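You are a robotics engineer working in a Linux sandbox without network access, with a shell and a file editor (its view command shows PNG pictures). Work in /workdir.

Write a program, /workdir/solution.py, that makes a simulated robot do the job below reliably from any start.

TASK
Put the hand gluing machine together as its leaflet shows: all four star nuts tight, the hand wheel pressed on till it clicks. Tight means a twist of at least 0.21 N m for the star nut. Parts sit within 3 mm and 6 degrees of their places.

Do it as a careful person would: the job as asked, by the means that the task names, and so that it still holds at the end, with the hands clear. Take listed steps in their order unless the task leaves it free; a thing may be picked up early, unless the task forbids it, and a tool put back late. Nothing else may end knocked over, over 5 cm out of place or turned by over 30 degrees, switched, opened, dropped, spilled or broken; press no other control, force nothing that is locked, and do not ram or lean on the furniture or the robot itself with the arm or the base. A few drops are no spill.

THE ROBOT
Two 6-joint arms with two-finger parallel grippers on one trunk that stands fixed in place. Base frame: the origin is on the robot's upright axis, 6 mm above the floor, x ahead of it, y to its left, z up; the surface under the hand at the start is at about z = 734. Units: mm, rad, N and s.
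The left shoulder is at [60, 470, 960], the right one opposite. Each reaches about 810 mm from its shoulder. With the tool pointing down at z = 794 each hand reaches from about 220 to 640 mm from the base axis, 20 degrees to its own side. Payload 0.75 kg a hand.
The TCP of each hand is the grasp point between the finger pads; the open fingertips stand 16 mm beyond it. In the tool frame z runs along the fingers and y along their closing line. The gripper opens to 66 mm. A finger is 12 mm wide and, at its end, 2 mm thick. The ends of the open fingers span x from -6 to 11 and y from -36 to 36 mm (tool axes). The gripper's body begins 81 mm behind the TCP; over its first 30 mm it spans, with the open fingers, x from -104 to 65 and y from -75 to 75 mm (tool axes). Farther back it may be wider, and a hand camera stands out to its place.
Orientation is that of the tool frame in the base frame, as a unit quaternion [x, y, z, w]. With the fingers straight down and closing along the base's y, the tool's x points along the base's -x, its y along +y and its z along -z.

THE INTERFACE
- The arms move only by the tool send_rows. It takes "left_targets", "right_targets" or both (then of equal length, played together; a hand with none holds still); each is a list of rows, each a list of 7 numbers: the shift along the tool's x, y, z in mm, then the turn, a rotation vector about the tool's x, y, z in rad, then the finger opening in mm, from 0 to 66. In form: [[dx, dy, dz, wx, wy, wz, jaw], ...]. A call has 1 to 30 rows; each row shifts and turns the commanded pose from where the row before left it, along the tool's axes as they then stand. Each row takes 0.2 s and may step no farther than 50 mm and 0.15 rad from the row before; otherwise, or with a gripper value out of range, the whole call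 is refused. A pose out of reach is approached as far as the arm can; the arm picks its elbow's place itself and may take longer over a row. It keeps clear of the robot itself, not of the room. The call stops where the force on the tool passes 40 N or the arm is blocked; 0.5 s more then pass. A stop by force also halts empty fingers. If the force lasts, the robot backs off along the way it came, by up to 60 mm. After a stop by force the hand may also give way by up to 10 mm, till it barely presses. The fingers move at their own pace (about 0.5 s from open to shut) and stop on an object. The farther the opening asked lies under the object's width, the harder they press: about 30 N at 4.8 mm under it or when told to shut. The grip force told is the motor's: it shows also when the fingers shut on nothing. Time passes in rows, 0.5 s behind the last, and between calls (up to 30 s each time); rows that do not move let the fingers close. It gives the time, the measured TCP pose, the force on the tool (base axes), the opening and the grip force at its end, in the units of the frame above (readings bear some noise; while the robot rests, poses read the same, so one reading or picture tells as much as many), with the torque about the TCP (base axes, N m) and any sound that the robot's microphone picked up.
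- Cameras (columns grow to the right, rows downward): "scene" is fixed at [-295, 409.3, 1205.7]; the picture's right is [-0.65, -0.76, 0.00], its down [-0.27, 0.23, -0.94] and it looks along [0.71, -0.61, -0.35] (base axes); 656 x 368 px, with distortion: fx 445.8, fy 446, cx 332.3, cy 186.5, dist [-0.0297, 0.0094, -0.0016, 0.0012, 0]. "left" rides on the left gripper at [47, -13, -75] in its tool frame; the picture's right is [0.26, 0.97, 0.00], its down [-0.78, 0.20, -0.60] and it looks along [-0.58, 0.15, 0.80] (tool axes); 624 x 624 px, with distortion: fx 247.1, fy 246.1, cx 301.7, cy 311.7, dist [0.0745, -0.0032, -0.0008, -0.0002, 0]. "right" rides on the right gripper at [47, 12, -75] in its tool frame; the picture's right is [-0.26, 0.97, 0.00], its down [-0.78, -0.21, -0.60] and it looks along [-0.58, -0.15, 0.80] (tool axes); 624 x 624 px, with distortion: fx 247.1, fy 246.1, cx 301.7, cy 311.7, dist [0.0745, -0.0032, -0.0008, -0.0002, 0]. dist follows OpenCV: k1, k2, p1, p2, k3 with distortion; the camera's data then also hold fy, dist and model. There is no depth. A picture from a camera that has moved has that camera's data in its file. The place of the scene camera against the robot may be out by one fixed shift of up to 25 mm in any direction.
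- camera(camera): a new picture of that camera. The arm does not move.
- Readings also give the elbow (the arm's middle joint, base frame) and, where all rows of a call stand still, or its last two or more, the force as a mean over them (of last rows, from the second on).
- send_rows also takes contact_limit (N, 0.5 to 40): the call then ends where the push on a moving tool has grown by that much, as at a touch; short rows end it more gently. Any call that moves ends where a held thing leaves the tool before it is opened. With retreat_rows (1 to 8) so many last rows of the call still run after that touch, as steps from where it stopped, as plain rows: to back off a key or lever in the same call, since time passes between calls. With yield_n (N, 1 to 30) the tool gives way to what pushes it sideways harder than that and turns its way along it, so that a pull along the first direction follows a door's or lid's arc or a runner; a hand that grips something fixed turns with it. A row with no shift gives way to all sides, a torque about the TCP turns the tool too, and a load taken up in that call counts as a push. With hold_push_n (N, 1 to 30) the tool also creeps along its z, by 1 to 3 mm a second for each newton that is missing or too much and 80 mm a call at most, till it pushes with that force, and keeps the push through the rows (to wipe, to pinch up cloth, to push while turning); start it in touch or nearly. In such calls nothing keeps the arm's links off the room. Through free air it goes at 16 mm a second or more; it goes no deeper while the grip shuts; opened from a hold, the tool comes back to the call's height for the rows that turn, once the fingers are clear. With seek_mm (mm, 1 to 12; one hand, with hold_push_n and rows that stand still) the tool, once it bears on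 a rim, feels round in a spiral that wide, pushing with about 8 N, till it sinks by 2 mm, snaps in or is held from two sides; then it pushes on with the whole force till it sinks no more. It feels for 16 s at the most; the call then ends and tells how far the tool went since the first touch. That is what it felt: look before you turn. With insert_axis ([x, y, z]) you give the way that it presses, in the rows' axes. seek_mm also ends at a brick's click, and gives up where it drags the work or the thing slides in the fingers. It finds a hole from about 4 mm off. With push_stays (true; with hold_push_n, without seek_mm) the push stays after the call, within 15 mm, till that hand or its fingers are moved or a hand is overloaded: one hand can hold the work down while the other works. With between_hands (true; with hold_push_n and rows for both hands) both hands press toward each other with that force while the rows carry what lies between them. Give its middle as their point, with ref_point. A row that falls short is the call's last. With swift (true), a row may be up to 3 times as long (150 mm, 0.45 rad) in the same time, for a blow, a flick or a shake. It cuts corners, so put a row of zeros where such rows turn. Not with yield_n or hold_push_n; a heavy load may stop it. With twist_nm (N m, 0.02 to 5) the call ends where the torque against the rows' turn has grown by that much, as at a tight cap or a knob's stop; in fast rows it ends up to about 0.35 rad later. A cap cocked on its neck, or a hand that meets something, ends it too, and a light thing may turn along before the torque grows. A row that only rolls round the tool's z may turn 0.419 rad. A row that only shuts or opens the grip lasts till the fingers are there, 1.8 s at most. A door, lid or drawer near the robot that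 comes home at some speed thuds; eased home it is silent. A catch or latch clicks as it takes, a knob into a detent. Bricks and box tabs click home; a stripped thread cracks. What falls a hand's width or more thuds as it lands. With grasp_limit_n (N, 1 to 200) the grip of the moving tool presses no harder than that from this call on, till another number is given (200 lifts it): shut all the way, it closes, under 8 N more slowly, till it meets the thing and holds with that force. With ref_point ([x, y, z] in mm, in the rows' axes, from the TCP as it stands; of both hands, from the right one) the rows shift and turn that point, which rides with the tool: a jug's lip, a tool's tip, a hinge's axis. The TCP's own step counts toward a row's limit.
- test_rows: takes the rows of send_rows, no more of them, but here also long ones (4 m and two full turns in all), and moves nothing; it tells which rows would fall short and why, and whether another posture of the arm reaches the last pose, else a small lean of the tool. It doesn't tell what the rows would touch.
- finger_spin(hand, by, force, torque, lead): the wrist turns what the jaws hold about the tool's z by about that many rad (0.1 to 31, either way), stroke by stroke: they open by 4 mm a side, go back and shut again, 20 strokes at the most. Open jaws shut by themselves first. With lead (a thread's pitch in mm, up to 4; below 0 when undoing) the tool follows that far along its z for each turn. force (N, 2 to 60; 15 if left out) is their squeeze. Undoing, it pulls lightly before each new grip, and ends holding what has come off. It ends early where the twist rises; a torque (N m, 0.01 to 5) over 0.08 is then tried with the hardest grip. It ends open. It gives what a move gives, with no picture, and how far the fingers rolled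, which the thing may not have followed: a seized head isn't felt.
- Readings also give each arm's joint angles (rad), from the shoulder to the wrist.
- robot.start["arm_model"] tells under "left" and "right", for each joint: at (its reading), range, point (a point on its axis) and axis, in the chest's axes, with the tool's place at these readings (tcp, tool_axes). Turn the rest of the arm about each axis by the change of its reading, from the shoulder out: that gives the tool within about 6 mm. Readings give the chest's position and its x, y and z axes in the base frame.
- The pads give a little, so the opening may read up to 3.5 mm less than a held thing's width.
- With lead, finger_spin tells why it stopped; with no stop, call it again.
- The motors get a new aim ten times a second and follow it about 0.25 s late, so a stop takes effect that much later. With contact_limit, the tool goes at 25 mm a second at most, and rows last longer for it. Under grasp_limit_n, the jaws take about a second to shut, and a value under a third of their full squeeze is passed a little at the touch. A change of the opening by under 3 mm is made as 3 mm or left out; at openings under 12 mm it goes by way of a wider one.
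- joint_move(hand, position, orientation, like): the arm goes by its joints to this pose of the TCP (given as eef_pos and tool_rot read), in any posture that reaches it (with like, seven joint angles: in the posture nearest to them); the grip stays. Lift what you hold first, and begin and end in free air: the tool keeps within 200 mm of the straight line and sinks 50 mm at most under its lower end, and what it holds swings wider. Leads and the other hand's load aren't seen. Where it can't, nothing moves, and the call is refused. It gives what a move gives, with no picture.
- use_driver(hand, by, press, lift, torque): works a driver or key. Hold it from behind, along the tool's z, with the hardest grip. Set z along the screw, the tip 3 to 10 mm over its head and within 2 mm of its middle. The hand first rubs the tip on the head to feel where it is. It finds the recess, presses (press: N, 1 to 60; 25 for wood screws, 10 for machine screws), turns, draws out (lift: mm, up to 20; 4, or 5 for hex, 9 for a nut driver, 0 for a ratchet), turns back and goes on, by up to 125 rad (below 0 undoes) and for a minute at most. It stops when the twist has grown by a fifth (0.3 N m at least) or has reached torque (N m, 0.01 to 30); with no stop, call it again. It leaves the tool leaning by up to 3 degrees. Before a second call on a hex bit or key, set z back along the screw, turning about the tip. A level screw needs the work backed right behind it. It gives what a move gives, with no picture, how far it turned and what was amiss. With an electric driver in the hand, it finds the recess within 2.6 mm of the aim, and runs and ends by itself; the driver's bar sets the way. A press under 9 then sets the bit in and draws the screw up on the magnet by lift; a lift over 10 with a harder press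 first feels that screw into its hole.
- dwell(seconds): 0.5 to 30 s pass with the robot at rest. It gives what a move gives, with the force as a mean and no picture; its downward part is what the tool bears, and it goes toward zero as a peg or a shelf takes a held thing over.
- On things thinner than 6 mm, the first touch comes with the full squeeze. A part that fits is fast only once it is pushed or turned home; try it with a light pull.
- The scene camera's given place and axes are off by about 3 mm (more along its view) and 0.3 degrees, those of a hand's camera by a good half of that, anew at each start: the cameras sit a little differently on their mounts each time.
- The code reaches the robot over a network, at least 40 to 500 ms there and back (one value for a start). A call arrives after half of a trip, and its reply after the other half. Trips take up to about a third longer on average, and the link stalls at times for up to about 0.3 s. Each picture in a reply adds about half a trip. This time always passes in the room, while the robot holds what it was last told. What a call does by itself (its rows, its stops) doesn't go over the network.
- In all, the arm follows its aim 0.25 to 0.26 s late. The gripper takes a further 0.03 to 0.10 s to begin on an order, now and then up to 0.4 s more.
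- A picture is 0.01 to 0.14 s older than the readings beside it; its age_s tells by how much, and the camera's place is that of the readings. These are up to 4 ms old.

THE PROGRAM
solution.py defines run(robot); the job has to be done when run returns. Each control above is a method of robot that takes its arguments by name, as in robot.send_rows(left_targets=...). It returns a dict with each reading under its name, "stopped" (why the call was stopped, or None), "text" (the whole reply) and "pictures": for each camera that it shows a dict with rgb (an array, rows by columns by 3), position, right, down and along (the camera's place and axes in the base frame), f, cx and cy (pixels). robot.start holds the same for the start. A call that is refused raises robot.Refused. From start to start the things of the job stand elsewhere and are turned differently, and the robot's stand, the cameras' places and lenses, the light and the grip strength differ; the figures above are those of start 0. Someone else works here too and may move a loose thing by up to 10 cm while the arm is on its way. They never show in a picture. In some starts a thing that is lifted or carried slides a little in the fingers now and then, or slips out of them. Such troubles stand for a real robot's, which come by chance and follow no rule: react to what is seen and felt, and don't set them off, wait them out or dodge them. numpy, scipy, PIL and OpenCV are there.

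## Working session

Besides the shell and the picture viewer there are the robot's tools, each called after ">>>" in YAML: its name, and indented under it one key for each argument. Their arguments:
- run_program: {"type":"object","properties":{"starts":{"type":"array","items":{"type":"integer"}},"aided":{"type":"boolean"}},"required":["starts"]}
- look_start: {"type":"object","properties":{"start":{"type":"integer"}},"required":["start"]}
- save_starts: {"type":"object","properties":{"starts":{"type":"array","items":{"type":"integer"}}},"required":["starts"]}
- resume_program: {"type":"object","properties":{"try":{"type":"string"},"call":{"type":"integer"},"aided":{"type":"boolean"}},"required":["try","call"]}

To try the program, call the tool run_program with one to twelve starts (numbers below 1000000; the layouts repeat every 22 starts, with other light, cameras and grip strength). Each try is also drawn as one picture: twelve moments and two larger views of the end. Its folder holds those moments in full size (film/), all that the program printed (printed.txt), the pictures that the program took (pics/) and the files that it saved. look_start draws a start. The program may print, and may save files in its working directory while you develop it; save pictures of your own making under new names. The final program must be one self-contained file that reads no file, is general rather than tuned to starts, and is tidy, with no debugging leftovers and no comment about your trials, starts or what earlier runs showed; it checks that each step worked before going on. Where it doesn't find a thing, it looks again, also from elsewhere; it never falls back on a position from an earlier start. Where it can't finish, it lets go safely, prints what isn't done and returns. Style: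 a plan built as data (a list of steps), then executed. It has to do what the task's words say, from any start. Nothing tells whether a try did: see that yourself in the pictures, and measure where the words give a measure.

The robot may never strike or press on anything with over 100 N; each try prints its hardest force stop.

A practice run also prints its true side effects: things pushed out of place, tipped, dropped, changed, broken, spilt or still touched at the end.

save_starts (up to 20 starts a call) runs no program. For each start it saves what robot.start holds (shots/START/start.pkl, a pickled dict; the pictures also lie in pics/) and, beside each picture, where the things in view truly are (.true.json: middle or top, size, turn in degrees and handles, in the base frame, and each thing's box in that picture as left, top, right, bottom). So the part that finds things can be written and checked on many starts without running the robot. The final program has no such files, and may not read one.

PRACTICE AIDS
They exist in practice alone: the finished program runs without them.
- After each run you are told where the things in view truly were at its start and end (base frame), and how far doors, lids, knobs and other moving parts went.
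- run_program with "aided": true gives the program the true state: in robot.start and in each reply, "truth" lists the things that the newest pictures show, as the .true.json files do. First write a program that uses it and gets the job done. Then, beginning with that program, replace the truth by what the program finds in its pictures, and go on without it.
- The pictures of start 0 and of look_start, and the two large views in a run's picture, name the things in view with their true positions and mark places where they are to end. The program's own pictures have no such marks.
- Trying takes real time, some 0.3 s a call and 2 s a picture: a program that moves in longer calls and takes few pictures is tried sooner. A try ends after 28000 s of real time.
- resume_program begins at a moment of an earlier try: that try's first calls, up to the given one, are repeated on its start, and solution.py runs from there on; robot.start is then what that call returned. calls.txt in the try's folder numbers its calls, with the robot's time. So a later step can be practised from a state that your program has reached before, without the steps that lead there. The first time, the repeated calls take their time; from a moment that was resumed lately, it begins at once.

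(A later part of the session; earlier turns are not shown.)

```bash
cd /workdir; cat src/h_work.py
```

```text
from g_plan import *
# ---------------------------------------------------------------- handling parts

def show(*a):  #DEV
    for f in SHOW: f(*a)  #DEV
SHOW = []  #DEV
def mm(v): return v * [1, 1, 1, 1 / DEG, 1 / DEG, 1 / DEG]  #DEV
PADS = np.array([3.5, 0, 9])                        # the middle of the finger pads, in the tool's axes
TIPS = np.array([4.5, 0, 16])                       # and that of the fingertips
SNUG = np.array([2, 0.7, 2, 0.015, 0.06, 0.015])    # the slack in the pose of a part that is pinched squarely,
SLID = np.array([7, 0.7, 7, 0.02, 0.35, 0.02])      # of one that has slid in the fingers,
ASKEW = np.array([6, 2, 6, 0.3, 0.3, 0.4])          # and of one that is held anyhow
LEAD = 0.2                  # how far a nut sinks per rad
NOTCH = np.pi / NUT.folds   # the turn after which the fingers fit a nut again
TIGHT = 0.39                # the twist, as read with the wrist's friction, that leaves a nut well over 0.21 N m


class Worker(Arm):
    """An arm that picks parts up, measures them in its fingers, puts them in place and drives them home."""

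    def __init__(self, robot, name):
        super().__init__(robot, name)
        self.bench = None
        self.load = None        # the part in the fingers,
        self.held = np.eye(4)   # its pose in the tool's axes,
        self.hold_width = 0.0   # and the opening at which it was last seen there
        self.way_out = []       # at a seat, the load's poses from that seat back into free air

    def travel(self, tool):
        """Takes the hand, with what it holds, over everything to a pose."""
        points = hand_points(max(self.width, self.opening) + 3)
        if self.load:
            points = np.vstack([points, apply(self.held, thinned(self.load.kind.shape.cloud, 8))])
        goal, room = self.chain.inverse(tool)
        if room < -0.2:
            raise Trouble(f"the {self.name} arm does not reach")
        if abs(goal - self.goal).max() > 0.02:
            across, down = route(self.chain, self.bench.terrain(), self.goal, goal, points)
            self.regain_aim()
            self.follow(self.paced(across, 38), rest=1)
            if len(down) > 1:
                self.follow(self.paced(down, 22), rest=1)

    def relax(self, rest=0):
        """Stops pressing on whatever the hand touches."""
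        with contextlib.suppress(Stopped):
            self.follow([self.angles], free=False, rest=rest)

    def rise(self, height):
        self.follow(self.paced([self.angles, raised(self.chain, self.angles, height, leaning=True)], 12))

    def hold(self):
        """The present hold on the part, as the only one of a set of grasps."""
        return Grasps(inv(self.held)[None], np.array([self.width]), np.zeros(1))

    def holding(self):
        """Whether the fingers still have their load: they have hardly moved, or nothing else is near them."""
        alone = self.bench.terrain().clearance(self.tool[None], hand_points(self.width))[0] >= 8
        return self.width > min(self.hold_width / 2, 2) and (alone or abs(self.width - self.hold_width) < 3)

    def tool_for(self, place):
        """The tool's pose that has the held part at a pose in free air, or as nearly as the arm reaches."""
        return self.chain.leaning(place @ inv(self.held))

    def measure(self, thing, pictures):
        """Refines the pose of a loose part."""
        shape = thing.kind.shape
        slack = np.array([6, 6, 2, 0.01, 0.01, 0.15])
        place, score = fit(shape, thing.pose, pictures, slack, screens=self.bench.screens(thing), reach=4)
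        log("   measure", thing.kind.name, mm(difference(place, thing.pose)), "%.2f" % score)  #DEV
        show("measure", pictures[-1], [(shape, place)], score)  #DEV
        if score < thing.kind.proof:
            raise self.bench.lose(thing, "is not where it was")
        thing.pose = place

    def measure_load(self, picture, slack=SLID):
        """Finds the pose of the part in the fingers, also where it has slid; returns whether it was seen."""
        kind, axes, screens = self.load.kind, picture.tool @ pose(PADS), self.bench.screens()
        shape, prior = kind.shape, picture.tool @ self.held
        guesses = scattered(shape, np.array([prior] * 3000), slack, axes, np.random.default_rng(0))
        guesses = [prior, *guesses[:5], *self.bench.likeliest(kind, [picture], guesses, slack / np.repeat([7, 0.35], 3), axes)[:5]]
        fits = [fit(shape, prior, [picture], SNUG, axes, screens), best_fit(shape, guesses, [picture], slack, axes, screens, prior=prior)]
        snug, slid = (support(shape, found, [picture], screens) for found in fits)
        place, score = fits[int(slid > 1.12 * snug and fits[1][1] > fits[0][1] + 0.02)]
        log("   in hand", mm(difference(inv(picture.tool) @ place, self.held)), "%.2f" % score, "WIDE %.2f" % fits[0][1] if score != fits[0][1] else "")  #DEV
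        show("inhand", picture, [(shape, place)], score)  #DEV
        if score < 0.6:
            self.send([], 2)
        if not self.holding():
            raise Trouble(f"the {kind.name} has slipped out of the fingers")
        if score > 0.42:
            self.held, self.hold_width = inv(picture.tool) @ place, self.width
        return score > 0.42

    def sighted_frame(self, picture, frame, point):
        """The machine's frame as this arm sees it from near a point of it."""
        screens = self.bench.screens()[1:] + ([(self.load.kind.shape, picture.tool @ self.held)] if self.load else [])
        slack = np.array([3, 3, 3, 0.005, 0.005, 0.005])
        place, score = fit(FRAME, frame, [picture], slack, frame @ pose(point), screens)
        log("   frame", mm(difference(inv(frame) @ place @ pose(point), pose(point))), "%.2f" % score)  #DEV
        show("frame", picture, [(FRAME, place)] + screens[-1:], score)  #DEV
        return place if score > 0.3 else frame

    def close_in(self, move):
        """Brings the open fingers round a part under the camera's eye."""
        thing, grasp, width = move.thing, move.grasp.tools, move.grasp.widths
        thing.pose = move.origin
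        tool = thing.pose @ grasp
        roomy = self.bench.terrain(thing).clearance(tool[None], hand_points(width + 18))[0] >= 5
        self.opening = min(width + (18 if roomy and abs(tool[2, 1]) < 0.1 else PICK_SPARE), OPEN)
        rim = apply(thing.pose, thing.kind.shape.corners)[:, 2].max() - apply(tool, hand_points(self.opening))[:, 2].min()
        above = (min(rim, 25) + 4) * Z
        self.travel(shifted(tool, above + 20 * Z))
        pictures = [self.picture()]
        self.measure(thing, pictures)
        self.line(shifted(thing.pose @ grasp, above))
        self.measure(thing, pictures + [self.picture()])
        tool = thing.pose @ grasp
        self.settle(shifted(tool, above), PADS, (1.5, 1.5, 3))
        self.line(tool, 10)
        self.settle(tool, PADS, (1, 1, 1.2), 3)
        if norm(apply(self.tool, PADS) - apply(tool, PADS)) > 6:
            raise Trouble(f"the fingers did not get round the {thing.kind.name}")

    def pick(self, move):
        """Pinches a part and lifts it clear."""
        thing, grasp = move.thing, move.grasp
        self.close_in(move)
        slip = difference(inv(thing.pose @ grasp.tools) @ self.tool, np.eye(4))
        if grasp.rough:
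            self.shut(5)
        self.shut(thing.kind.grip)
        log("   gripped", self.width, grasp.widths, mm(slip))  #DEV
        if not (self.width > 4 if grasp.rough else max(grasp.widths - 4.5, 1) < self.width < grasp.widths + 3):
            raise self.bench.lose(thing, "was missed by the fingers")
        self.bench.things.remove(thing)
        self.load, self.hold_width, thing.clicked, self.sounds = thing, self.width, False, ""
        self.held = inv(grasp.tools @ pose(slip[:3] * [1, 0, 1], slip[3:] * Y))
        if grasp.rough:
            self.held = shifted(self.held, -Y * apply(self.held, thing.kind.shape.middle) * (thing.kind is not BAR))
        depths = PLATFORM.max(0) + 6 - abs(apply(thing.pose, thing.kind.shape.cloud))
        under_platform = depths[:, 0].max(where=depths[:, 1] > 0, initial=0)
        if under_platform > 0:
            self.line(shifted(self.tool, (under_platform, 0, 1.5)), 6, free=False)
        before, self.weight = self.tool, thing.kind.weight
        self.line(shifted(before, 35 * Z), 10)
        if self.weight and self.tool[2, 3] < before[2, 3] + 10:
            self.chain.strength -= 0.5
            self.line(before, free=False)
            self.let_go(thing.pose, PICK_SPARE, 45)
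            raise Trouble(f"the {thing.kind.name} is too heavy at this reach")
        self.measure_load(self.picture(), ASKEW if grasp.rough else SLID)

    def let_go(self, place, spare, height):
        """Leaves the held part at a pose, and lifts the hand."""
        self.load.pose = place
        self.bench.things.append(self.load)
        self.load, self.way_out = None, []
        self.relax()
        self.open(self.width + spare)
        self.rise(height)

    def back_off(self):
        """After trouble, frees the hand and lifts it."""
        self.relax(rest=3)
        way_out, self.way_out = self.way_out, []
        if self.load and not self.holding():
            self.load.pose = way_out[0] if way_out else self.tool @ self.held
            self.bench.missing.append(self.load)
            self.load = None
        if not self.load and not self.opening:
            self.open(self.width + PICK_SPARE)
        for place in way_out[1:] if self.load else ():
            self.line(self.tool_for(place), 8, free=False)
        self.rise(30)

    def advance(self, target, way, speed=5):
        """Moves the held part to a pose against `way`; returns by how much something keeps it back."""
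        self.line(target @ inv(self.held), speed, free=False)
        lag = self.miss()[:3] @ way
        if lag < 2:
            self.learn()
        return lag

    def set_down(self, move):
        """Sets the held part down on the bench."""
        thing = self.load
        self.travel(shifted(move.target, 35 * Z) @ inv(self.held))
        self.measure_load(self.picture())
        above = shifted(move.target, 6 * Z) @ inv(self.held)
        self.line(above)
        self.settle(above, self.held[:3, 3], (2, 2, 2))
        for depth in (1, 4, 7):
            if self.advance(shifted(move.target, -depth * Z), Z) > 1.5:
                break
        self.let_go(shifted(move.target, difference(self.tool @ self.held, move.target)[:3] * [1, 1, 0]), PICK_SPARE + 3, 45)
        self.measure(thing, [self.picture()])

    def line_up(self, move):
        """Brings the held part just before the mouth of its seat; returns the seat as seen from this arm."""
        frame, step = self.bench.frame, move.step
        seat, way, aside = inv(frame) @ move.target, np.array(step.way), step.aside * X
        stops = [step.start * way + aside, max(step.entry + 12, move.mouth + 4) * way + aside, (move.mouth + 4) * way]
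        self.travel(self.tool_for(frame @ shifted(seat, stops[0])))
        for ahead in (stops, []):
            picture = self.picture()
            if not (self.measure_load(picture) and self.can_place(move)):
                raise Trouble(f"the {step.kind.name} has slid too far in the fingers")
            frame = self.sighted_frame(picture, frame, step.seat + step.entry * way)
            self.way_out = [frame @ shifted(seat, stop) for stop in (step.drops[0] * way, *stops[::-1])]
            for stop in ahead:
                self.line(self.tool_for(frame @ shifted(seat, stop)), 12)
        return frame @ seat

    def can_place(self, move):
        """Whether the hand, holding the part as it does now, still has reach and room to put it in its place."""
        slide = norm(apply(self.held @ move.grasp.tools, HAND_CORNERS) - HAND_CORNERS).max()
        last = shifted(move.target, move.drop * (self.bench.way(move.step) if move.step else Z))[None]
        return slide < 9 or holds(self.chain, self.bench.terrain(), last, self.hold(), RELEASE_SPARE, Z).min() < move.cost + 4

    def insert(self, move, target):
        """Feeds the held part in till it can be let go, feeling round for the way where it sticks."""
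        def height():
            return (apply(self.tool, self.held[:3, 3]) - target[:3, 3]) @ way

        step, way, end = move.step, self.bench.way(move.step), move.drop
        across = np.linalg.svd(way[None])[2][1:]
        for n, radius in enumerate([0, *np.linspace(1.2, 3.5, 11)]):
            nudged = shifted(target, radius * np.array([np.cos(2.4 * n), np.sin(2.4 * n)]) @ across)
            if height() > step.entry - 3.5:
                poised = shifted(nudged, np.clip(height(), move.mouth + 2, move.mouth + 4) * way)
                self.settle(poised @ inv(self.held), self.held[:3, 3], 0.6 + 1.4 * abs(way))
            lag, gain = 2 * (n > 0), np.inf
            for k in range(20):
                if height() < end + 1.2 or (lag > 3.5 and gain < 1.5):
                    break
                before, stride = height(), 16 if k and lag < 2 else 7.5
                lag = self.advance(shifted(nudged, max(before - stride, end - 2.5) * way), way, stride / 2)
                gain = before - height()
                log("    insert %d" % n, "lag %.1f at %.1f" % (lag, height()), mm(difference(inv(target) @ self.tool @ self.held, np.eye(4))))  #DEV
            if height() < (end + 2.2 if n < 3 else max(end + 4, step.caught)):
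                return
        raise Trouble(f"the {step.kind.name} stuck on its way in")

    def put_in(self, move):
        """Feeds the held part into its seat and lets go."""
        step, target = move.step, self.line_up(move)
        self.insert(move, target)
        if step.play < 2 or move.drop > step.entry - 3:
            self.settle(shifted(target, max(move.drop, 1) * Z) @ inv(self.held), self.held[:3, 3], (0.8, 0.7, 1.5), 4)
        self.listen(move.thing)
        self.let_go(shifted(move.target, step.drops[0] * self.bench.way(step)), move.grasp.widths - self.width + RELEASE_SPARE, 30)

    def screw(self, move):
        """Runs a nut down its stud, stroke by stroke, and tightens it."""
        def posture(angle, height):
            return self.chain.inverse(shifted(seat, height * Z) @ pose(turn=-angle * Z) @ move.grasp.tools)[0]

        def stroke(first, last, height, sinking=0.0):
            shares = np.linspace(0, 1, int(abs(last - first) / 0.28) + 2)[1:]
            return [posture(first + share * (last - first), max(height - share * sinking, -1.5)) for share in shares]

        self.close_in(move)
        seat = pose(move.thing.pose[:3, 3] - move.drop * Z, heading(move.thing.pose[:3, 0]) * Z)
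        first, last = self.sweep(posture, move.thing)
        angle, height, wanted = 0.0, move.drop, TIGHT
        while height > -move.step.drops[0]:
            self.shut(15 if height > 0 else FULL_GRIP)
            if self.width < move.grasp.widths - 6:
                raise Trouble("the fingers missed the star nut")
            before, turn, twist = self.tool, last - angle, 0.0
            try:
                self.follow(stroke(angle, last, height - 2, LEAD * turn), free=False, twist_nm=0.15)
            except Stopped:
                turn = wrap(-heading((self.tool @ inv(before))[:3, 0]) - 2.9) + 2.9
                twist = self.tighten(seat)
            log("   turn done %.1f h %.1f twist %.2f" % (turn, height, twist), self.reply[self.name + "_wrist_torque"], self.width)  #DEV
            self.relax()
            self.open(TURNING_OPENING)
            if twist > wanted:
                move.thing.pose = move.target
                return self.rise(30)
            height, wanted = height - LEAD * max(turn, 0.4), wanted - 0.03 * (twist > 0.27)
            self.follow(stroke(angle + turn, first, max(height, 0.5)))
            self.settle(self.chain.forward(posture(first, max(height, 0.5))), inv(move.grasp.tools)[:3, 3], (1.6, 1.6, 2), 3)
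            angle = first
        raise Trouble("the star nut did not come tight")

    def sweep(self, posture, nut):
        """The angles between which the hand can turn a nut, with room left at the end to tighten it."""
        angles = np.arange(-26, 27) * NOTCH / 2
        q = np.array([posture(angle, 2) for angle in angles])
        fine = np.isfinite(ease(self.chain, self.chain.forward(q), self.bench.table)[1])
        fine &= self.bench.terrain(nut).arm_clearance(self.chain, q, hand_points(TURNING_OPENING)) > 0
        fine[26] = True
        joined = fine[1:] & fine[:-1] & (abs(np.diff(q, axis=0)).max(1) < 0.8)
        back, forth = np.cumprod(joined[25::-1]).sum(), np.cumprod(joined[26:]).sum()
        log("   sweep", back, forth)  #DEV
        if back // 2 * 2 + forth < 3:
            raise Trouble("the hand cannot turn the star nut")
        return -(back // 2) * NOTCH, (forth - 1) * NOTCH / 2

    def tighten(self, seat):
        """Twists the held nut on in small steps with the full grip; returns the twist that was reached."""
        self.shut()
        tool, axis, twists, reached = self.tool, pose(seat[:3, 3]), [0.0], 0.0
        with contextlib.suppress(Stopped):
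            for angle in 0.035 * np.arange(1, 16):
                self.follow([self.chain.inverse(axis @ pose(turn=-angle * Z) @ inv(axis) @ tool)[0]], free=False)
                twists.append(self.reply[self.name + "_wrist_torque"][2])
                reached = max(reached, np.mean(twists[-2:]))
                log("   tighten %.2f twist %.2f lag %.0f" % (angle, twists[-1], self.miss()[5] * 1e3), self.width)  #DEV
                runs_free, slips = angle > 0.15 and max(twists) < 0.2, twists[-1] < reached - 0.12
                if reached > TIGHT or runs_free or slips or self.angles[5] * self.chain.sign > 2.99:
                    break
        return reached

    def listen(self, thing):
        """Notes whether the wheel has clicked home."""
        thing.clicked |= thing.kind is WHEEL and ("snap" in self.sounds or "click" in self.sounds)
        self.sounds = ""

    def press(self, move):
        """Pushes the wheel along its shaft with the fingertips, harder and harder till it clicks."""
        thing, way = move.thing, self.bench.way(move.step)
        self.opening, self.sounds = move.grasp.widths, ""
        self.travel(shifted(move.origin, 14 * way) @ move.grasp.tools)
        tool = self.sighted_frame(self.picture(), self.bench.frame, move.step.seat) @ inv(self.bench.frame) @ move.target @ move.grasp.tools
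        self.line(shifted(tool, (move.drop + 4) * way))
        self.settle(shifted(tool, (move.drop + 4) * way), PADS, (1.5, 1.5, 1.5), 3)
        with contextlib.suppress(Stopped):
            self.line(tool, 6, free=False)
            steered = tool
            for force in range(4, 41, 3):
                goal = self.chain.inverse(steered)[0] - self.give(self.angles, force * way)
                self.follow(np.linspace(self.goal, goal, 3)[1:], free=False)
                self.listen(thing)
                stray = apply(self.tool, TIPS) - apply(tool, TIPS)
                log("   press", force, inv(self.bench.frame)[:3, :3] @ stray, self.reply[self.name + "_force"], "%.0f" % norm(difference(self.aim, read_tool(self.reply, self.name))[:3]), thing.clicked)  #DEV
                if thing.clicked or self.adrift or norm(stray) > move.drop + 12:
                    break
                steered = shifted(steered, (stray @ way * way - stray) / 2)
        self.relax()
        self.line(shifted(tool, (move.drop + 14) * way))
        self.rise(35)
        if not thing.clicked:
            raise Trouble("the hand wheel did not click")
        thing.pose = move.target
```

```bash
cd /workdir; cat src/e_models.py; cat dev/l.sh; cat dev/stub.py; cat dev/build.py
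```

```text
from d_calib import *
# ---------------------------------------------------------------- the machine and its parts
# In each model x runs from the machine's front to its back, y along the rollers and z up.

def frame_shape():
    def pin(x, y):
        return turned([(71, 3.9), (81, 3.9), (84, 2.5)], x, y, 12)

    post = stacked(((13.5, 50.1), (77.05, 90.85), 9.6), ((13.5, 40.6), (77.05, 90.85), 138.1),
                   ((17.2, 40.6), (78.95, 88.95), 142.2))
    fourfold = [post, turned([(141, 3.7), (165.3, 3.7), (166.3, 2.9)], 29, 84, 12), box((30.6, 36.7), (50.2, 62), (9, 19))]
    twofold = [box(14, (77.05, 90.85), (9, 25.8)), box((-67.5, -40.6), (38.4, 51.4), (9, 72.1)), pin(-54, 45),
               box((40.5, 67.6), (21.6, 34.4), (9, 72.1)), pin(54, 28)]
    return Shape([box(79, 109, (0, 10.6))] + [s for solid in fourfold for s in mirrored(solid, "xy")]
                 + [s for solid in twofold for s in mirrored(solid, "y")], step=3.0)


def block_shape():
    def horn(x, y):
        return stacked(((3.5, x), y, 28.3), ((6.4, x), y, 31.4), ((6.4, x), y, 38.2), ((7.9, x), y, 41))

    flange = (7.65, 11.4)
    return Shape([box(12.9, 8.1, (0.5, 28.4))] + mirrored(box(17.7, flange, (0.5, 28.4)), "y")
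                 + mirrored(horn(17.7, flange), "xy") + mirrored(horn(12.9, 8.1), "x"))


def roller_solids(end):
    return [along_y([(-63.7, 20), (63.7, 20)]), along_y([(-72, 4.9), (-69.3, 8), (69.3, 8), (72, 4.9)]),
            along_y([(-end, 3.9), (1.5 - end, 4.9), (97.8, 4.9)])]


def comb_shape():
    teeth = [np.vstack([box((-34,), (y - 1.3, y + 1.3), (0, 3.8)), box((-23.1,), (y - 4, y + 4), (0, 3.8))])
             for y in np.arange(-60, 61, 8)]
    return Shape([box((-23.2, 23), 64, (0, 3.8)), box((8.5, 19.6), 15.6, (1, 17.7))] + teeth,
                 [(np.array([0, y, 3.8]), Z, 4.3) for y in (-28, 28)])


@dataclass(eq=False)
class Kind:
    """A sort of part: its looks, its symmetry, how it is supplied and where it can be pinched."""

    name: str
    count: int
    shape: Shape
    colour: list
    pinches: list       # each a point between the pads, the closing line, the width there and a handicap
    folds: int = 1      # it fits in this many ways round its z
    rolls: int = 1      # and in this many round its y
    raised: float = 0   # height of its origin over the bench, as supplied
    holder: tuple = ()  # the solids of what it is supplied on
    proof: float = 0.5  # the score of a fit that proves it is there
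    grip: float = FULL_GRIP
    weight: float = 0

    def turns(self):
        """The turns after which it fits just as well."""
        pivot = self.shape.middle * Z
        return np.array([pose(pivot, 2 * np.pi * k / self.folds * Z) @ pose(turn=2 * np.pi * n / self.rolls * Y) @ pose(-pivot)
                         for k in range(self.folds) for n in range(self.rolls)])

    def rests(self):
        """The different poses in which it lies firmly on a level top, the most upright one first."""
        faces = ConvexHull(self.shape.corners).equations
        centre = np.average([s.mean(0) for s in self.shape.solids], 0, [ConvexHull(s).volume for s in self.shape.solids])
        heights, found = -(faces[:, :3] @ centre + faces[:, 3]), []
        for face, height in zip(faces, heights):
            rest = pose(-face[3] * Z, swing(-face[:3], Z))
            plumbs = centre + height * (face[:3] + 0.12 * np.vstack([rest[:2, :3], -rest[:2, :3]]))
            firm = (plumbs @ faces[:, :3].T + faces[:, 3]).max() < 0.01
            if firm and all((self.turns[:, :3, :3] @ rest[2, :3] @ other[2, :3]).max() < 0.99 for other in found):
                found.append(rest)
        return sorted(found, key=lambda rest: -self.uprightness(rest))

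    def uprightness(self, place):
        return (place @ self.turns)[:, 2, 2].max()


def pinches(axes, width, xs=(0,), ys=(0,), zs=(0,), handicap=0.0):
    """Pinches on a grid of points; the farther from the first of them, the less they are liked."""
    points = np.array(list(itertools.product(xs, ys, zs)), float)
    return [(point, axis, width, handicap + 0.04 * norm(point - points[0])) for axis in axes for point in points]


GREEN, YELLOW, RED, GREY = [0], [1], [2], [3]
ASIDE, FINELY = (sorted(range(-30, 31, step), key=abs) for step in (10, 5))
CRADLE = (*mirrored(box(62, (76, 92), (-27, 4)), "y"), box(11, 78, (-27, -20)))
BATTENS = (box(30, 45, (-12, 0)),)
PLATFORM = box((-150, 180), 610, (772, 835))
LEAFLET_WIDTH, LEAFLET_HEIGHT = 420, 275

FRAME = frame_shape()
TROUGH = Kind("trough", 1, Shape(mirrored(box((27.4, 29.8), 69.7, (0, 35.7)), "x")
                                 + mirrored(box(29.8, (67.3, 69.7), (0, 35.7)), "y") + [box(29, 69, (0, 2))]),
              GREY, pinches([X], 59.6, ys=FINELY, zs=[31]) + pinches([X], 2.6, [28.5], FINELY, (28, 30), 0.5)
              + pinches([Y], 2.6, (0, -10, 10), [68.5], [27], 6), folds=2)
COMB = Kind("stripper comb", 1, comb_shape(), GREY,
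            pinches([X], 11, [14], (0, -8, 8), [12]) + pinches([X], 11, [14], (0, -8, 8), [14.5], 0.8)
            + pinches([Y], 31.2, [14], zs=(12, 14.5), handicap=1),
            raised=12, holder=BATTENS)
RUBBER = Kind("rubber roller", 1, Shape(roller_solids(97.8)), RED, pinches([X], 40, ys=ASIDE),
              folds=2, rolls=24, raised=27, holder=CRADLE, weight=2.5)
PLATE = Kind("feed plate", 1, Shape([box((-23, 34), 63.9, (0, 4.1))] + mirrored(box((-23, 22), (59.4, 63.9), (4, 17.7)), "y"),
                                    [(np.array([0, y, 4.1]), Z, 4.3) for y in (-45, 45)]),
             RED, pinches([Y], 4.5, (0, -8, -16), [-61.6], [12]) + pinches([Y], 4.5, (0, -8, -16), [61.6], [12]),
             raised=12, holder=BATTENS)
STEEL = Kind("steel roller", 1, Shape(roller_solids(123.7) + [along_y([(-97, 4.9), (-99.7, 8), (-102.8, 8)])]),
             GREY, pinches([X], 40, ys=FINELY), rolls=24, raised=27, holder=CRADLE, proof=0.48, weight=5)
BAR = Kind("bridge bar", 2, Shape([np.vstack([box(42.9, 7, (0, 9.6)), box(38.9, 11, (0, 9.6))])],
                                  [(np.array([x, 0, z]), way, 4.6) for x in (-29, 29) for z, way in ((0, -Z), (9.6, Z))]),
           GREEN, pinches([Y], 22, ASIDE, zs=(6.5, 8)), folds=2, rolls=2, proof=0.58)
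SPRING = Kind("rubber spring", 2, Shape([turned([(0.5, 8.95), (15.3, 8.95)], sides=24)], [(0.8 * Z, -Z, 4.45), (15 * Z, Z, 4.45)]),
              YELLOW, pinches([X], 18, zs=(9, 12)), folds=24, rolls=2, grip=5)
BLOCK = Kind("bearing block", 4, block_shape(), YELLOW,
             pinches([Y], 22.8, (0, -9, 9), zs=(23, 14)) + pinches([X], 35.4, ys=(-8, 8), zs=(22, 32), handicap=1),
             folds=2, proof=0.42)
WHEEL = Kind("hand wheel", 1, Shape([s[:, [0, 2, 1]] for s in lobes(12, 23.8, 27.7, -7, 7)] + [along_y([(0, 12), (15, 12)])],
                                    [(-7 * Y, -Y, 5.4), (15 * Y, Y, 5.4)]),
             GREY + YELLOW, pinches([X], 55.4) + pinches(rot(np.outer([-10, 10], DEG * Y)) @ X, 55, handicap=3),
             rolls=12, raised=34, holder=(box(34, 15, (-34, -15)),), proof=0.37)
PAD = Kind("pressure pad", 2, Shape([box(12.9, 8.1, (0, 17.6)), turned([(17, 4.1), (24, 4.1), (27, 2.6)], sides=12)]
                                    + mirrored(box(17.7, (7.65, 11.4), (0, 17.6)), "y")),
           GREY, pinches([Y], 22.8, (0, -9, 9), zs=(9, 13)) + pinches([X], 35.4, ys=(-8, 8), zs=[11], handicap=1),
           folds=2)
NUT = Kind("star nut", 4, Shape(lobes(7, 13, 14.9, 6.4, 18) + [turned([(0, 8.4), (7, 8.4)])], [(18 * Z, Z, 4.15)]),
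           GREY, pinches([X], 29, zs=(10, 14)), folds=7, proof=0.55)
KINDS = [TROUGH, COMB, RUBBER, PLATE, STEEL, BAR, SPRING, BLOCK, WHEEL, PAD, NUT]


@dataclass
class Step:
    """One part to be fitted.  Places are in the axes of the machine's frame."""

    where: str
    kind: Kind
    seat: tuple
    entry: float            # how far from its seat the part first meets what guides it
    start: float            # how far from its seat the straight way in begins
    drops: tuple            # how far from its seat the hand may let go; the first is best
    aside: float = 0        # its shift along x while it passes the rollers
    play: float = 2.6       # how far off its seat it may end along y
    shuts_in: bool = False  # from this step on the machine is in the way of parts behind it
    way: tuple = (0, 0, 1)  # the direction that it comes from
    drive: str = ""         # how it is driven home, if it does not slide there by itself

    @property
    def caught(self):
        """Within this distance of the seat the part is safely in its guide."""
        return max(self.drops[0] + 4, min(self.entry - 10, 62))


SIDES = (("left", 84), ("right", -84))
PLAN = [
    *[Step(f"low in the {side} slot", BLOCK, (0, y, 25.2), 117, 152, (0, 10, 20, 30, 40, 50, 60)) for side, y in SIDES],
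    Step("between its locators", TROUGH, (0, 0, 11.4), 8, 88, (0, 4), play=1.4),
    Step("in the lower blocks", STEEL, (0, 0, 58.7), 13, 125, (0, 6)),
    *[Step(f"high in the {side} slot", BLOCK, (0, y, 66.2), 76, 111, (0, 7, 14, 20)) for side, y in SIDES],
    Step("in the upper blocks", RUBBER, (0, 0, 99.7), 13, 84, (0, 6), shuts_in=True),
    *[Step(f"in the {side} slot", PAD, (0, y, 107), 35, 70, (0, 7, 14)) for side, y in SIDES],
    *[Step(f"on the {side} pad", SPRING, (0, y, 125), 9, 52, (0, 3)) for side, y in SIDES],
    *[Step(f"on the {side} studs", BAR, (0, y, 142), 24.5, 40, (0, 6)) for side, y in SIDES],
    *[Step(f"tight on the {end} {side} stud", NUT, (x, y, 152), 14.5, 34, (8.6,), drive="screw")
      for side, y in SIDES for end, x in (("rear", 29), ("front", -29))],
    Step("on the rear pins", COMB, (54, 0, 72), 12, 65, (0, 4, 7, 10, 13, 16, 19, 22, 25), aside=5),
    Step("on the front pins", PLATE, (-54, 0, 72), 12, 65, (0, 4, 7), aside=-5),
    Step("clicked onto the shaft", WHEEL, (0, -117, 58.7), 22, 35, (4,), way=(0, -1, 0), drive="press"),
]
# l.sh run start from to [pattern] [width]
awk -v a=$3 -v b=$4 '$1>=a && $1<=b' /workdir/runs/$(printf %03d $1)_*start$2/log.txt | grep -E "${5:-.}" | sed 's/; the commanded pose.*measured one//; s/  */ /g; s/\[ /[/g; s/ \]/]/g' | cut -c1-${6:-150}
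import sys; sys.path[:0]=['/workdir/dev']
from devrun import *
import i_job
def run(robot):
    def hook(step):
        D.job=i_job.HOOK[0];snap(step)
    i_job.HOOK[1]=hook
    i_job.run(setup(robot))
import glob,re,sys
out=[]
for f in sorted(glob.glob('/workdir/src/[a-i]_*.py')):
    L=[l for l in open(f).read().split('\n') if not l.rstrip().endswith('#DEV') and not re.match(r'from [a-i]_\w+ import \*',l)]
    out.append('\n'.join(L).strip('\n'))
s=re.sub(r'\n{4,}','\n\n\n','\n\n\n'.join(out))+'\n'
open(sys.argv[1] if len(sys.argv)>1 else '/workdir/solution.py','w').write(s);print(len(s.split('\n')),'lines')
```

```bash
cd /workdir/dev; bash l.sh 35 48 100 560 'MOVE|TROUBLE|gripped|in hand|SEAT|STOP' 170 | head -90
```

```text
 115 SEAT bearing block [0.5 0.1 0.1 0.1 -0.9 1.] 0.76
 115 MOVE bearing block low in the right slot right cost 2.3 drop 50 [3.5 0. 31.5 0. 0. 0.] t 240.0
 123 gripped 23.0 22.8 [0.1 0.7 0.4 -0.1 -0.2 0.1]
 125 in hand [-0.5 0.1 -0.4 -0.1 -0. -0.2] 0.74 
 128 in hand [0.1 -0.1 -0.1 0.2 -0.2 -0.1] 0.78 
 132 in hand [0. -0. -0.1 0.1 -0. 0.1] 0.80 
 157 SEAT bearing block [-0.1 -0.2 0.2 -0.9 -0.1 0.4] 0.80
 157 MOVE trough between its locators right cost 3.3 drop 0 [28.5 -20.4 39.2 -15.7 -15.7 -89.] t 294.0
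 165 gripped 2.5 2.6 [0.7 -0. 0.4 -0. -0. -0.2]
 167 in hand [0. 0.2 0.3 0.6 -0.4 0.1] 0.71 
 168 STOP stopped in row 1 (right hand): the held thing left the tool [1.9, -2.3, 0.5] 0.0 [236.2 -727. 812.6]
 168 TROUBLE the right arm was stopped: stopped in row 1 (right hand): the held thing left the tool
 186 MOVE trough between its locators right cost 4.9 drop 0 [28.5 -20.4 39.2 -15.7 -15.7 -89.] t 348.3
 194 gripped 2.5 2.6 [0.4 0.1 0.9 -0.4 0.3 -0.5]
 196 in hand [0.2 0.2 -0.2 0.3 0.2 0.2] 0.72 
 200 in hand [-1.3 0.2 3.5 -1.1 -3.6 0.2] 0.85 WIDE 0.77
 200 TROUBLE the trough has slid too far in the fingers
 203 in hand [-0.3 0. -0.1 -0. -0.5 -0.] 0.89 
 206 in hand [0.7 -0.1 -0.1 -0.1 0.3 0.1] 0.82 
 213 MOVE trough between its locators right cost 5.9 drop 0 [28.5 -20.4 39.2 -15.7 -15.7 -89.] t 397.6
 220 gripped 2.5 2.6 [0.3 -0.4 0.3 0.1 -0.1 0.1]
 222 in hand [-0.8 0.3 -0.1 -1.1 -1.4 0.4] 0.83 
 225 in hand [-0.4 0.2 -1.9 0.4 0.4 -0.] 0.87 
 229 in hand [5.3 -0.3 -11.7 -0.1 23. -0.5] 0.84 WIDE 0.18
 229 TROUBLE the trough has slid too far in the fingers
 231 STOP stopped in row 12 (right hand): the arm was blocked (hand on something outside) [-1.7, -0.2, -0.3] 2.5 [349.7 -686.4 802.7]
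 231 TROUBLE the right arm was stopped: stopped in row 12 (right hand): the arm was blocked (hand on something outside)
 234 in hand [-1. -0.1 -13.6 10.2 20.8 -8.8] 0.76 WIDE 0.33
 239 in hand [-0.3 -0.1 0.5 0.5 0.1 -0.4] 0.66 WIDE 0.58
 248 TROUBLE the trough is not where it was
 264 MOVE trough None right cost 4.5 drop 0 [0. 6.2 37.8 -15.7 15.7 89.] t 485.8
 272 gripped 59.4 59.6 [-0.6 0.5 0.7 0. -0.1 -0.]
 274 in hand [-0.2 -0.3 -0.9 0.5 -0.6 -0.3] 0.75 
 277 in hand [-0.1 0.1 -0.7 0.3 1.3 0.8] 0.75 
 284 MOVE trough None right cost 4.2 drop 0 [0. -6.2 37.8 15.7 15.7 -89.] t 516.8
 293 gripped 59.4 59.6 [0.6 -0.3 0.4 0. 0.4 0.1]
 295 in hand [-0.2 -0. -1.2 0.5 0.6 0.3] 0.74 
 298 in hand [0. -0.1 0. 0.2 0.2 0.] 0.75 
 304 MOVE trough None right cost 4.2 drop 0 [0. -6.2 37.8 15.7 15.7 -89.] t 540.5
 315 gripped 59.4 59.6 [0.4 0.3 0.7 0.1 0.8 0.2]
 317 in hand [0.3 0.1 -1.5 0.3 0.1 0.1] 0.74 
 320 in hand [-0. 0. -0.1 0.3 -0.3 0.1] 0.79 
 326 MOVE trough None right cost 4.2 drop 0 [0. 6.2 37.8 -15.7 15.7 89.] t 568.7
 336 gripped 59.4 59.6 [-0.2 0.5 0.4 0.1 0.1 -0.3]
 338 in hand [0.4 0.3 -1.2 0.1 1. 0.2] 0.77 
 341 in hand [0.5 -0.4 -0.2 0.5 -0.8 0.3] 0.72 
 347 MOVE trough None right cost 4.2 drop 0 [0. -6.2 37.8 15.7 15.7 -89.] t 597.1
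 356 gripped 59.4 59.6 [-0.1 0.8 0.2 0.2 0.4 -0.1]
 358 in hand [0.7 -0.2 -0.9 0.2 -1.5 -0.2] 0.75 
 361 in hand [0. 0.1 0.1 -0.4 0.2 -0.] 0.72 
 367 MOVE trough None right cost 4.2 drop 0 [0. -6.2 37.8 15.7 15.7 -89.] t 619.7
 377 gripped 59.4 59.6 [-0.3 0.1 -0.7 0.4 0.4 -0.1]
 379 in hand [0.9 -0. -0.7 -0.3 -1.5 -0.5] 0.73 
 382 in hand [-0.6 -0.2 0. 0.3 0. 0.] 0.75 
 389 MOVE trough None right cost 4.2 drop 0 [0. 6.2 37.8 -15.7 15.7 89.] t 644.5
 399 gripped 59.4 59.6 [-0.7 -0.3 -0.2 0.6 0.4 -0.3]
 401 in hand [-0.3 0.4 -1.4 -0.2 0.8 0.3] 0.76 
 404 in hand [0.5 0.1 3.5 -0.2 -1. -0.1] 0.74 
 410 MOVE trough None right cost 4.2 drop 0 [0. -6.2 37.8 15.7 15.7 -89.] t 668.2
 419 gripped 59.4 59.6 [-0.5 -0.1 0.9 0. 0. -0.2]
 421 in hand [0.8 -0.2 -0.5 0.2 -1.5 -0.2] 0.74 
 424 in hand [0. -0. -0. 0.1 -0. 0.] 0.74 
 430 MOVE trough None right cost 4.2 drop 0 [0. -6.2 37.8 15.7 15.7 -89.] t 690.8
 439 gripped 59.4 59.6 [0.2 0.4 -0. -0.5 -0.2 0.1]
 441 in hand [0.7 -0.4 -1.1 0.6 -1.6 -0.5] 0.73 
 444 in hand [-0.2 0.7 -0.1 -0.3 0.3 0.6] 0.78 
 451 MOVE trough None right cost 4.2 drop 0 [0. -6.2 37.8 15.7 15.7 -89.] t 716.1
 460 gripped 59.4 59.6 [0.1 -0.3 -0. 0. 0.2 -0.1]
 462 in hand [1.2 0.4 -1.3 0.1 -0.8 0.1] 0.77 
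 465 in hand [0.3 -0.6 0.1 -0.1 -0.1 -0.7] 0.70 
 472 MOVE trough None right cost 4.2 drop 0 [0. -6.2 37.8 15.7 15.7 -89.] t 741.4
 479 gripped 59.4 59.6 [-0.1 0.5 -0.3 0.1 0.2 0.]
 481 in hand [1. -0.1 -1.2 -0.3 -1.3 -0.4] 0.71 
 484 in hand [-0.1 0. -0.1 0.1 -0. -0.1] 0.72 
 491 MOVE trough None right cost 4.2 drop 0 [0. -6.2 37.8 15.7 15.7 -89.] t 764.6
 500 gripped 59.4 59.6 [0.5 -0.4 0.5 0.5 0.3 0.3]
 502 in hand [-0. -0.3 -1.7 1. 0.3 0.4] 0.75 
 505 in hand [0.1 0.4 -0. -0.6 0. -0.2] 0.77 
 511 MOVE trough None right cost 4.2 drop 0 [0. 6.2 37.8 -15.7 15.7 89.] t 787.0
 517 gripped 59.4 59.6 [-0.3 -0.7 0.1 0.1 -0.2 -0.3]
 519 in hand [0.7 -0. -2.1 0.4 0.7 0.5] 0.76 
 522 in hand [0.2 -0.1 0.1 0.2 -0.1 0.1] 0.77 
 528 MOVE trough None right cost 4.2 drop 0 [0. -6.2 37.8 15.7 15.7 -89.] t 806.5
 535 gripped 59.4 59.6 [-0.1 -0.4 0.2 0.3 0. 0.]
 537 in hand [0.5 -0. -1.8 0.5 0.1 0.3] 0.75 
 540 in hand [0. -0.2 0. 0.3 -0.1 0.1] 0.74 
 547 MOVE trough None right cost 4.2 drop 0 [0. 6.2 37.8 -15.7 15.7 89.] t 828.0
 553 gripped 59.4 59.6 [0.6 -0.1 -0.7 0.2 0.1 0.]
 555 in hand [0.6 -0.5 -0.9 0.6 -1.4 -0.2] 0.73 
 558 in hand [-0.1 0. -0.6 0.5 1.4 0.8] 0.74 
```

```bash
cd /workdir/dev; cat t33.py; python t33.py 2>&1 | tail -30; grep -h "MOVE trough" ../runs/03[2-5]*/log.txt | sed 's/  */ /g' | cut -c1-170 | head -60
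```

```text
# all picks with their outcome
import glob,re,collections,numpy as np,sys
S=collections.defaultdict(list)
for f in sorted(glob.glob('/workdir/runs/0[2-9]*/log.txt')):
    L=open(f).read().split('\n');cur=None
    for l in L:
        m=re.match(r'\s*(\d+) MOVE (\w+ \w+|trough).* (left|right) cost.*\[(.*)\] t ([\d.]+)',l)
        if m:cur=dict(f=f[14:-8],n=m[1],g=np.array(m[4].split(),float),t=float(m[5]),w=None,slip=None,rows=0);S[m[2].replace(' between','').replace(' None','')].append(cur)
        elif cur and 'gripped' in l:cur['w']=float(l.split()[2])
        elif cur and 'STOP' in l and cur['w'] and not cur['slip'] and re.search('left the|slip|leave|lost',l):cur['slip']=l
        elif 'SNAP' in l:cur=None
for k,v in S.items():
    print(k,len(v),sum(bool(x['slip']) for x in v),collections.Counter(int(x['w']) for x in v if x['w']).most_common(5))
    for x in v:
        if x['slip']:print('    ',x['f'],x['n'],x['w'],x['g'],x['slip'][:5],x['slip'][-30:])
rubber roller 59 0 [(39, 59)]
pressure pad 147 2 [(21, 99), (22, 20), (34, 9), (6, 6), (35, 2)]
     022_start8 317 21.8 [ 16.7   0.   24.   76.1   0.  163.1]  328  .8] 0.0 [ 321.5 -166.5  804.6]
     035_start106 474 17.9 [ 11.7   0.2  35.  -30.1  -1.9 -86.4]  486  , 0.2] 0.0 [565.   32.  774.9]
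rubber spring 131 0 [(15, 65), (16, 57), (14, 4), (36, 1), (17, 1)]
bridge bar 191 11 [(21, 180), (9, 8)]
     022_start5 489 21.3 [  1.5   0.   19.4   0.  -10.    0. ]  505   -0.8] 0.0 [398.3 -16.7 888.2]
     024_start15 512 21.4 [  1.5   0.   19.4   0.  -10.    0. ]  523  , 0.5] 0.0 [441.  -48.3 792.9]
     024_start17 480 21.2 [ -10.1    1.6   -5.8  -17.1 -144.1   -6.8]  490  , 0.0] 0.0 [579.   74.3 783.6]
     026_start13 591 21.2 [ -19.8    0.    14.2   61.6   -0.  -169.1]  606  , 0.1] 0.0 [597.8 200.6 861.3]
     026_start21 440 21.3 [-35.7   0.   20.2   0.  -40.    0. ]  454  , 0.5] 0.0 [495.3 -51.6 849.8]
     026_start30 419 21.3 [ 3.5  0.  17.5  0.   0.   0. ]  429   -0.4] 0.0 [360.7 -72.2 890.1]
     026_start30 645 9.6 [  4.   19.2   4.2 -91.4   2.7   2.8]  657  .1] 0.0 [ 305.5 -106.6  802.6]
     026_start34 566 21.3 [ 3.5  0.  17.5  0.   0.   0. ]  583  , 0.6] 0.0 [284.2  -9.9 856.5]
     027_start49 474 21.2 [  -7.1    0.    17.1   31.3   -0.  -177.3]  485  , 0.2] 0.0 [616.3 203.5 787.1]
     027_start60 457 21.4 [  -7.1    0.    17.1   31.3   -0.  -177.3]  470   -0.4] 0.0 [341.  124.3 833.3]
     035_start215 430 21.4 [ 3.5  0.  17.5  0.   0.   0. ]  444  .8] 0.0 [ 542.2 -541.3  884.4]
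star nut 214 3 [(28, 139), (27, 64), (29, 4), (9, 1)]
     022_start4 633 28.2 [ 0.  0. 25.  0.  0. 90.]  720  .9] 0.0 [ 510.5 -128.1  924.5]
     022_start4 841 28.2 [ 0.  0. 25.  0.  0. 90.]  852  .4] 0.0 [ 513.9 -142.6  948.1]
     024_start14 696 9.4 [ 0.   1.5 22.4 -7.9  7.9 89.8]  713  .5] 0.0 [ 239.2 -419.8  794. ]
stripper comb 54 6 [(11, 43), (31, 9)]
     026_start13 1803 11.5 [ 14.   -5.7  24.5   9.4   9.4 -89.6] 1822  .5] 0.0 [ 531.7 -162.2  985.7]
     026_start21 1024 11.5 [ 14.   -5.7  24.5   9.4   9.4 -89.6] 1034  .2] 0.0 [ 626.5 -666.1  820.1]
     027_start44 909 11.6 [14.   4.1 25.3 -2.4  2.4 90. ]  920  .5] 0.0 [ 531.5 -300.5  993.7]
     027_start55 838 11.5 [14.   4.1 25.3 -2.4  2.4 90. ]  853  .4] 0.0 [ 538.7 -541.5  898.5]
     027_start55 869 11.5 [ 14.   -4.8  27.1   4.7   4.7 -89.9]  884  .1] 0.0 [ 546.4 -506.   922.9]
     027_start57 1693 11.5 [ 14.   -6.1  26.5   9.4   9.4 -89.6] 1711  , 2.4] 0.0 [278.5 -73.6 886.4]
feed plate 46 0 [(4, 46)]
hand wheel 60 0 [(55, 40), (54, 8)]
 161 MOVE trough between its locators right cost 2.9 drop 0 [ 28.5 -20.4 39.2 -15.7 -15.7 -89. ] t 268.7
 161 MOVE trough between its locators left cost 3.8 drop 0 [ 28.5 20.4 39.2 15.7 -15.7 89. ] t 235.5
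 191 MOVE trough between its locators left cost 5.2 drop 0 [ 28.5 20.4 39.2 15.7 -15.7 89. ] t 351.4
 218 MOVE trough between its locators right cost 3.3 drop 0 [ 28.5 -20.4 39.2 -15.7 -15.7 -89. ] t 295.2
 132 MOVE trough between its locators right cost 2.9 drop 0 [ 28.5 -20.4 39.2 -15.7 -15.7 -89. ] t 301.3
 155 MOVE trough between its locators right cost 3.0 drop 0 [ 28.5 -20.4 39.2 -15.7 -15.7 -89. ] t 337.4
 252 MOVE trough between its locators right cost 3.0 drop 0 [ 28.5 -20.4 39.2 -15.7 -15.7 -89. ] t 425.4
 149 MOVE trough between its locators right cost 2.9 drop 0 [ 28.5 -20.4 39.2 -15.7 -15.7 -89. ] t 308.6
 131 MOVE trough between its locators right cost 3.0 drop 0 [ 28.5 20.4 39.2 15.7 -15.7 89. ] t 278.2
 111 MOVE trough between its locators right cost 3.0 drop 0 [ 28.5 -20.4 39.2 -15.7 -15.7 -89. ] t 241.4
 148 MOVE trough between its locators right cost 3.6 drop 0 [ 28.5 19.5 41.5 15.7 -15.7 89. ] t 305.7
 116 MOVE trough between its locators right cost 2.9 drop 0 [ 28.5 -20.4 39.2 -15.7 -15.7 -89. ] t 204.6
 157 MOVE trough between its locators right cost 3.3 drop 0 [ 28.5 -20.4 39.2 -15.7 -15.7 -89. ] t 294.0
 186 MOVE trough between its locators right cost 4.9 drop 0 [ 28.5 -20.4 39.2 -15.7 -15.7 -89. ] t 348.3
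 213 MOVE trough between its locators right cost 5.9 drop 0 [ 28.5 -20.4 39.2 -15.7 -15.7 -89. ] t 397.6
 264 MOVE trough None right cost 4.5 drop 0 [ 0. 6.2 37.8 -15.7 15.7 89. ] t 485.8
 284 MOVE trough None right cost 4.2 drop 0 [ 0. -6.2 37.8 15.7 15.7 -89. ] t 516.8
 304 MOVE trough None right cost 4.2 drop 0 [ 0. -6.2 37.8 15.7 15.7 -89. ] t 540.5
 326 MOVE trough None right cost 4.2 drop 0 [ 0. 6.2 37.8 -15.7 15.7 89. ] t 568.7
 347 MOVE trough None right cost 4.2 drop 0 [ 0. -6.2 37.8 15.7 15.7 -89. ] t 597.1
 367 MOVE trough None right cost 4.2 drop 0 [ 0. -6.2 37.8 15.7 15.7 -89. ] t 619.7
 389 MOVE trough None right cost 4.2 drop 0 [ 0. 6.2 37.8 -15.7 15.7 89. ] t 644.5
 410 MOVE trough None right cost 4.2 drop 0 [ 0. -6.2 37.8 15.7 15.7 -89. ] t 668.2
 430 MOVE trough None right cost 4.2 drop 0 [ 0. -6.2 37.8 15.7 15.7 -89. ] t 690.8
 451 MOVE trough None right cost 4.2 drop 0 [ 0. -6.2 37.8 15.7 15.7 -89. ] t 716.1
 472 MOVE trough None right cost 4.2 drop 0 [ 0. -6.2 37.8 15.7 15.7 -89. ] t 741.4
 491 MOVE trough None right cost 4.2 drop 0 [ 0. -6.2 37.8 15.7 15.7 -89. ] t 764.6
 511 MOVE trough None right cost 4.2 drop 0 [ 0. 6.2 37.8 -15.7 15.7 89. ] t 787.0
 528 MOVE trough None right cost 4.2 drop 0 [ 0. -6.2 37.8 15.7 15.7 -89. ] t 806.5
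 547 MOVE trough None right cost 4.2 drop 0 [ 0. 6.2 37.8 -15.7 15.7 89. ] t 828.0
 564 MOVE trough None right cost 4.2 drop 0 [ 0. 6.2 37.8 -15.7 15.7 89. ] t 847.4
 592 MOVE trough None right cost 5.6 drop 0 [ 0. 8.1 35.3 -31.3 31.3 86. ] t 899.0
 615 MOVE trough None right cost 5.6 drop 0 [ 0. 8.1 35.3 -31.3 31.3 86. ] t 931.9
 636 MOVE trough None right cost 5.6 drop 0 [ 0. 8.1 35.3 -31.3 31.3 86. ] t 956.8
 654 MOVE trough between its locators right cost 7.6 drop 0 [ 28.5 20.4 39.2 15.7 -15.7 89. ] t 977.7
```

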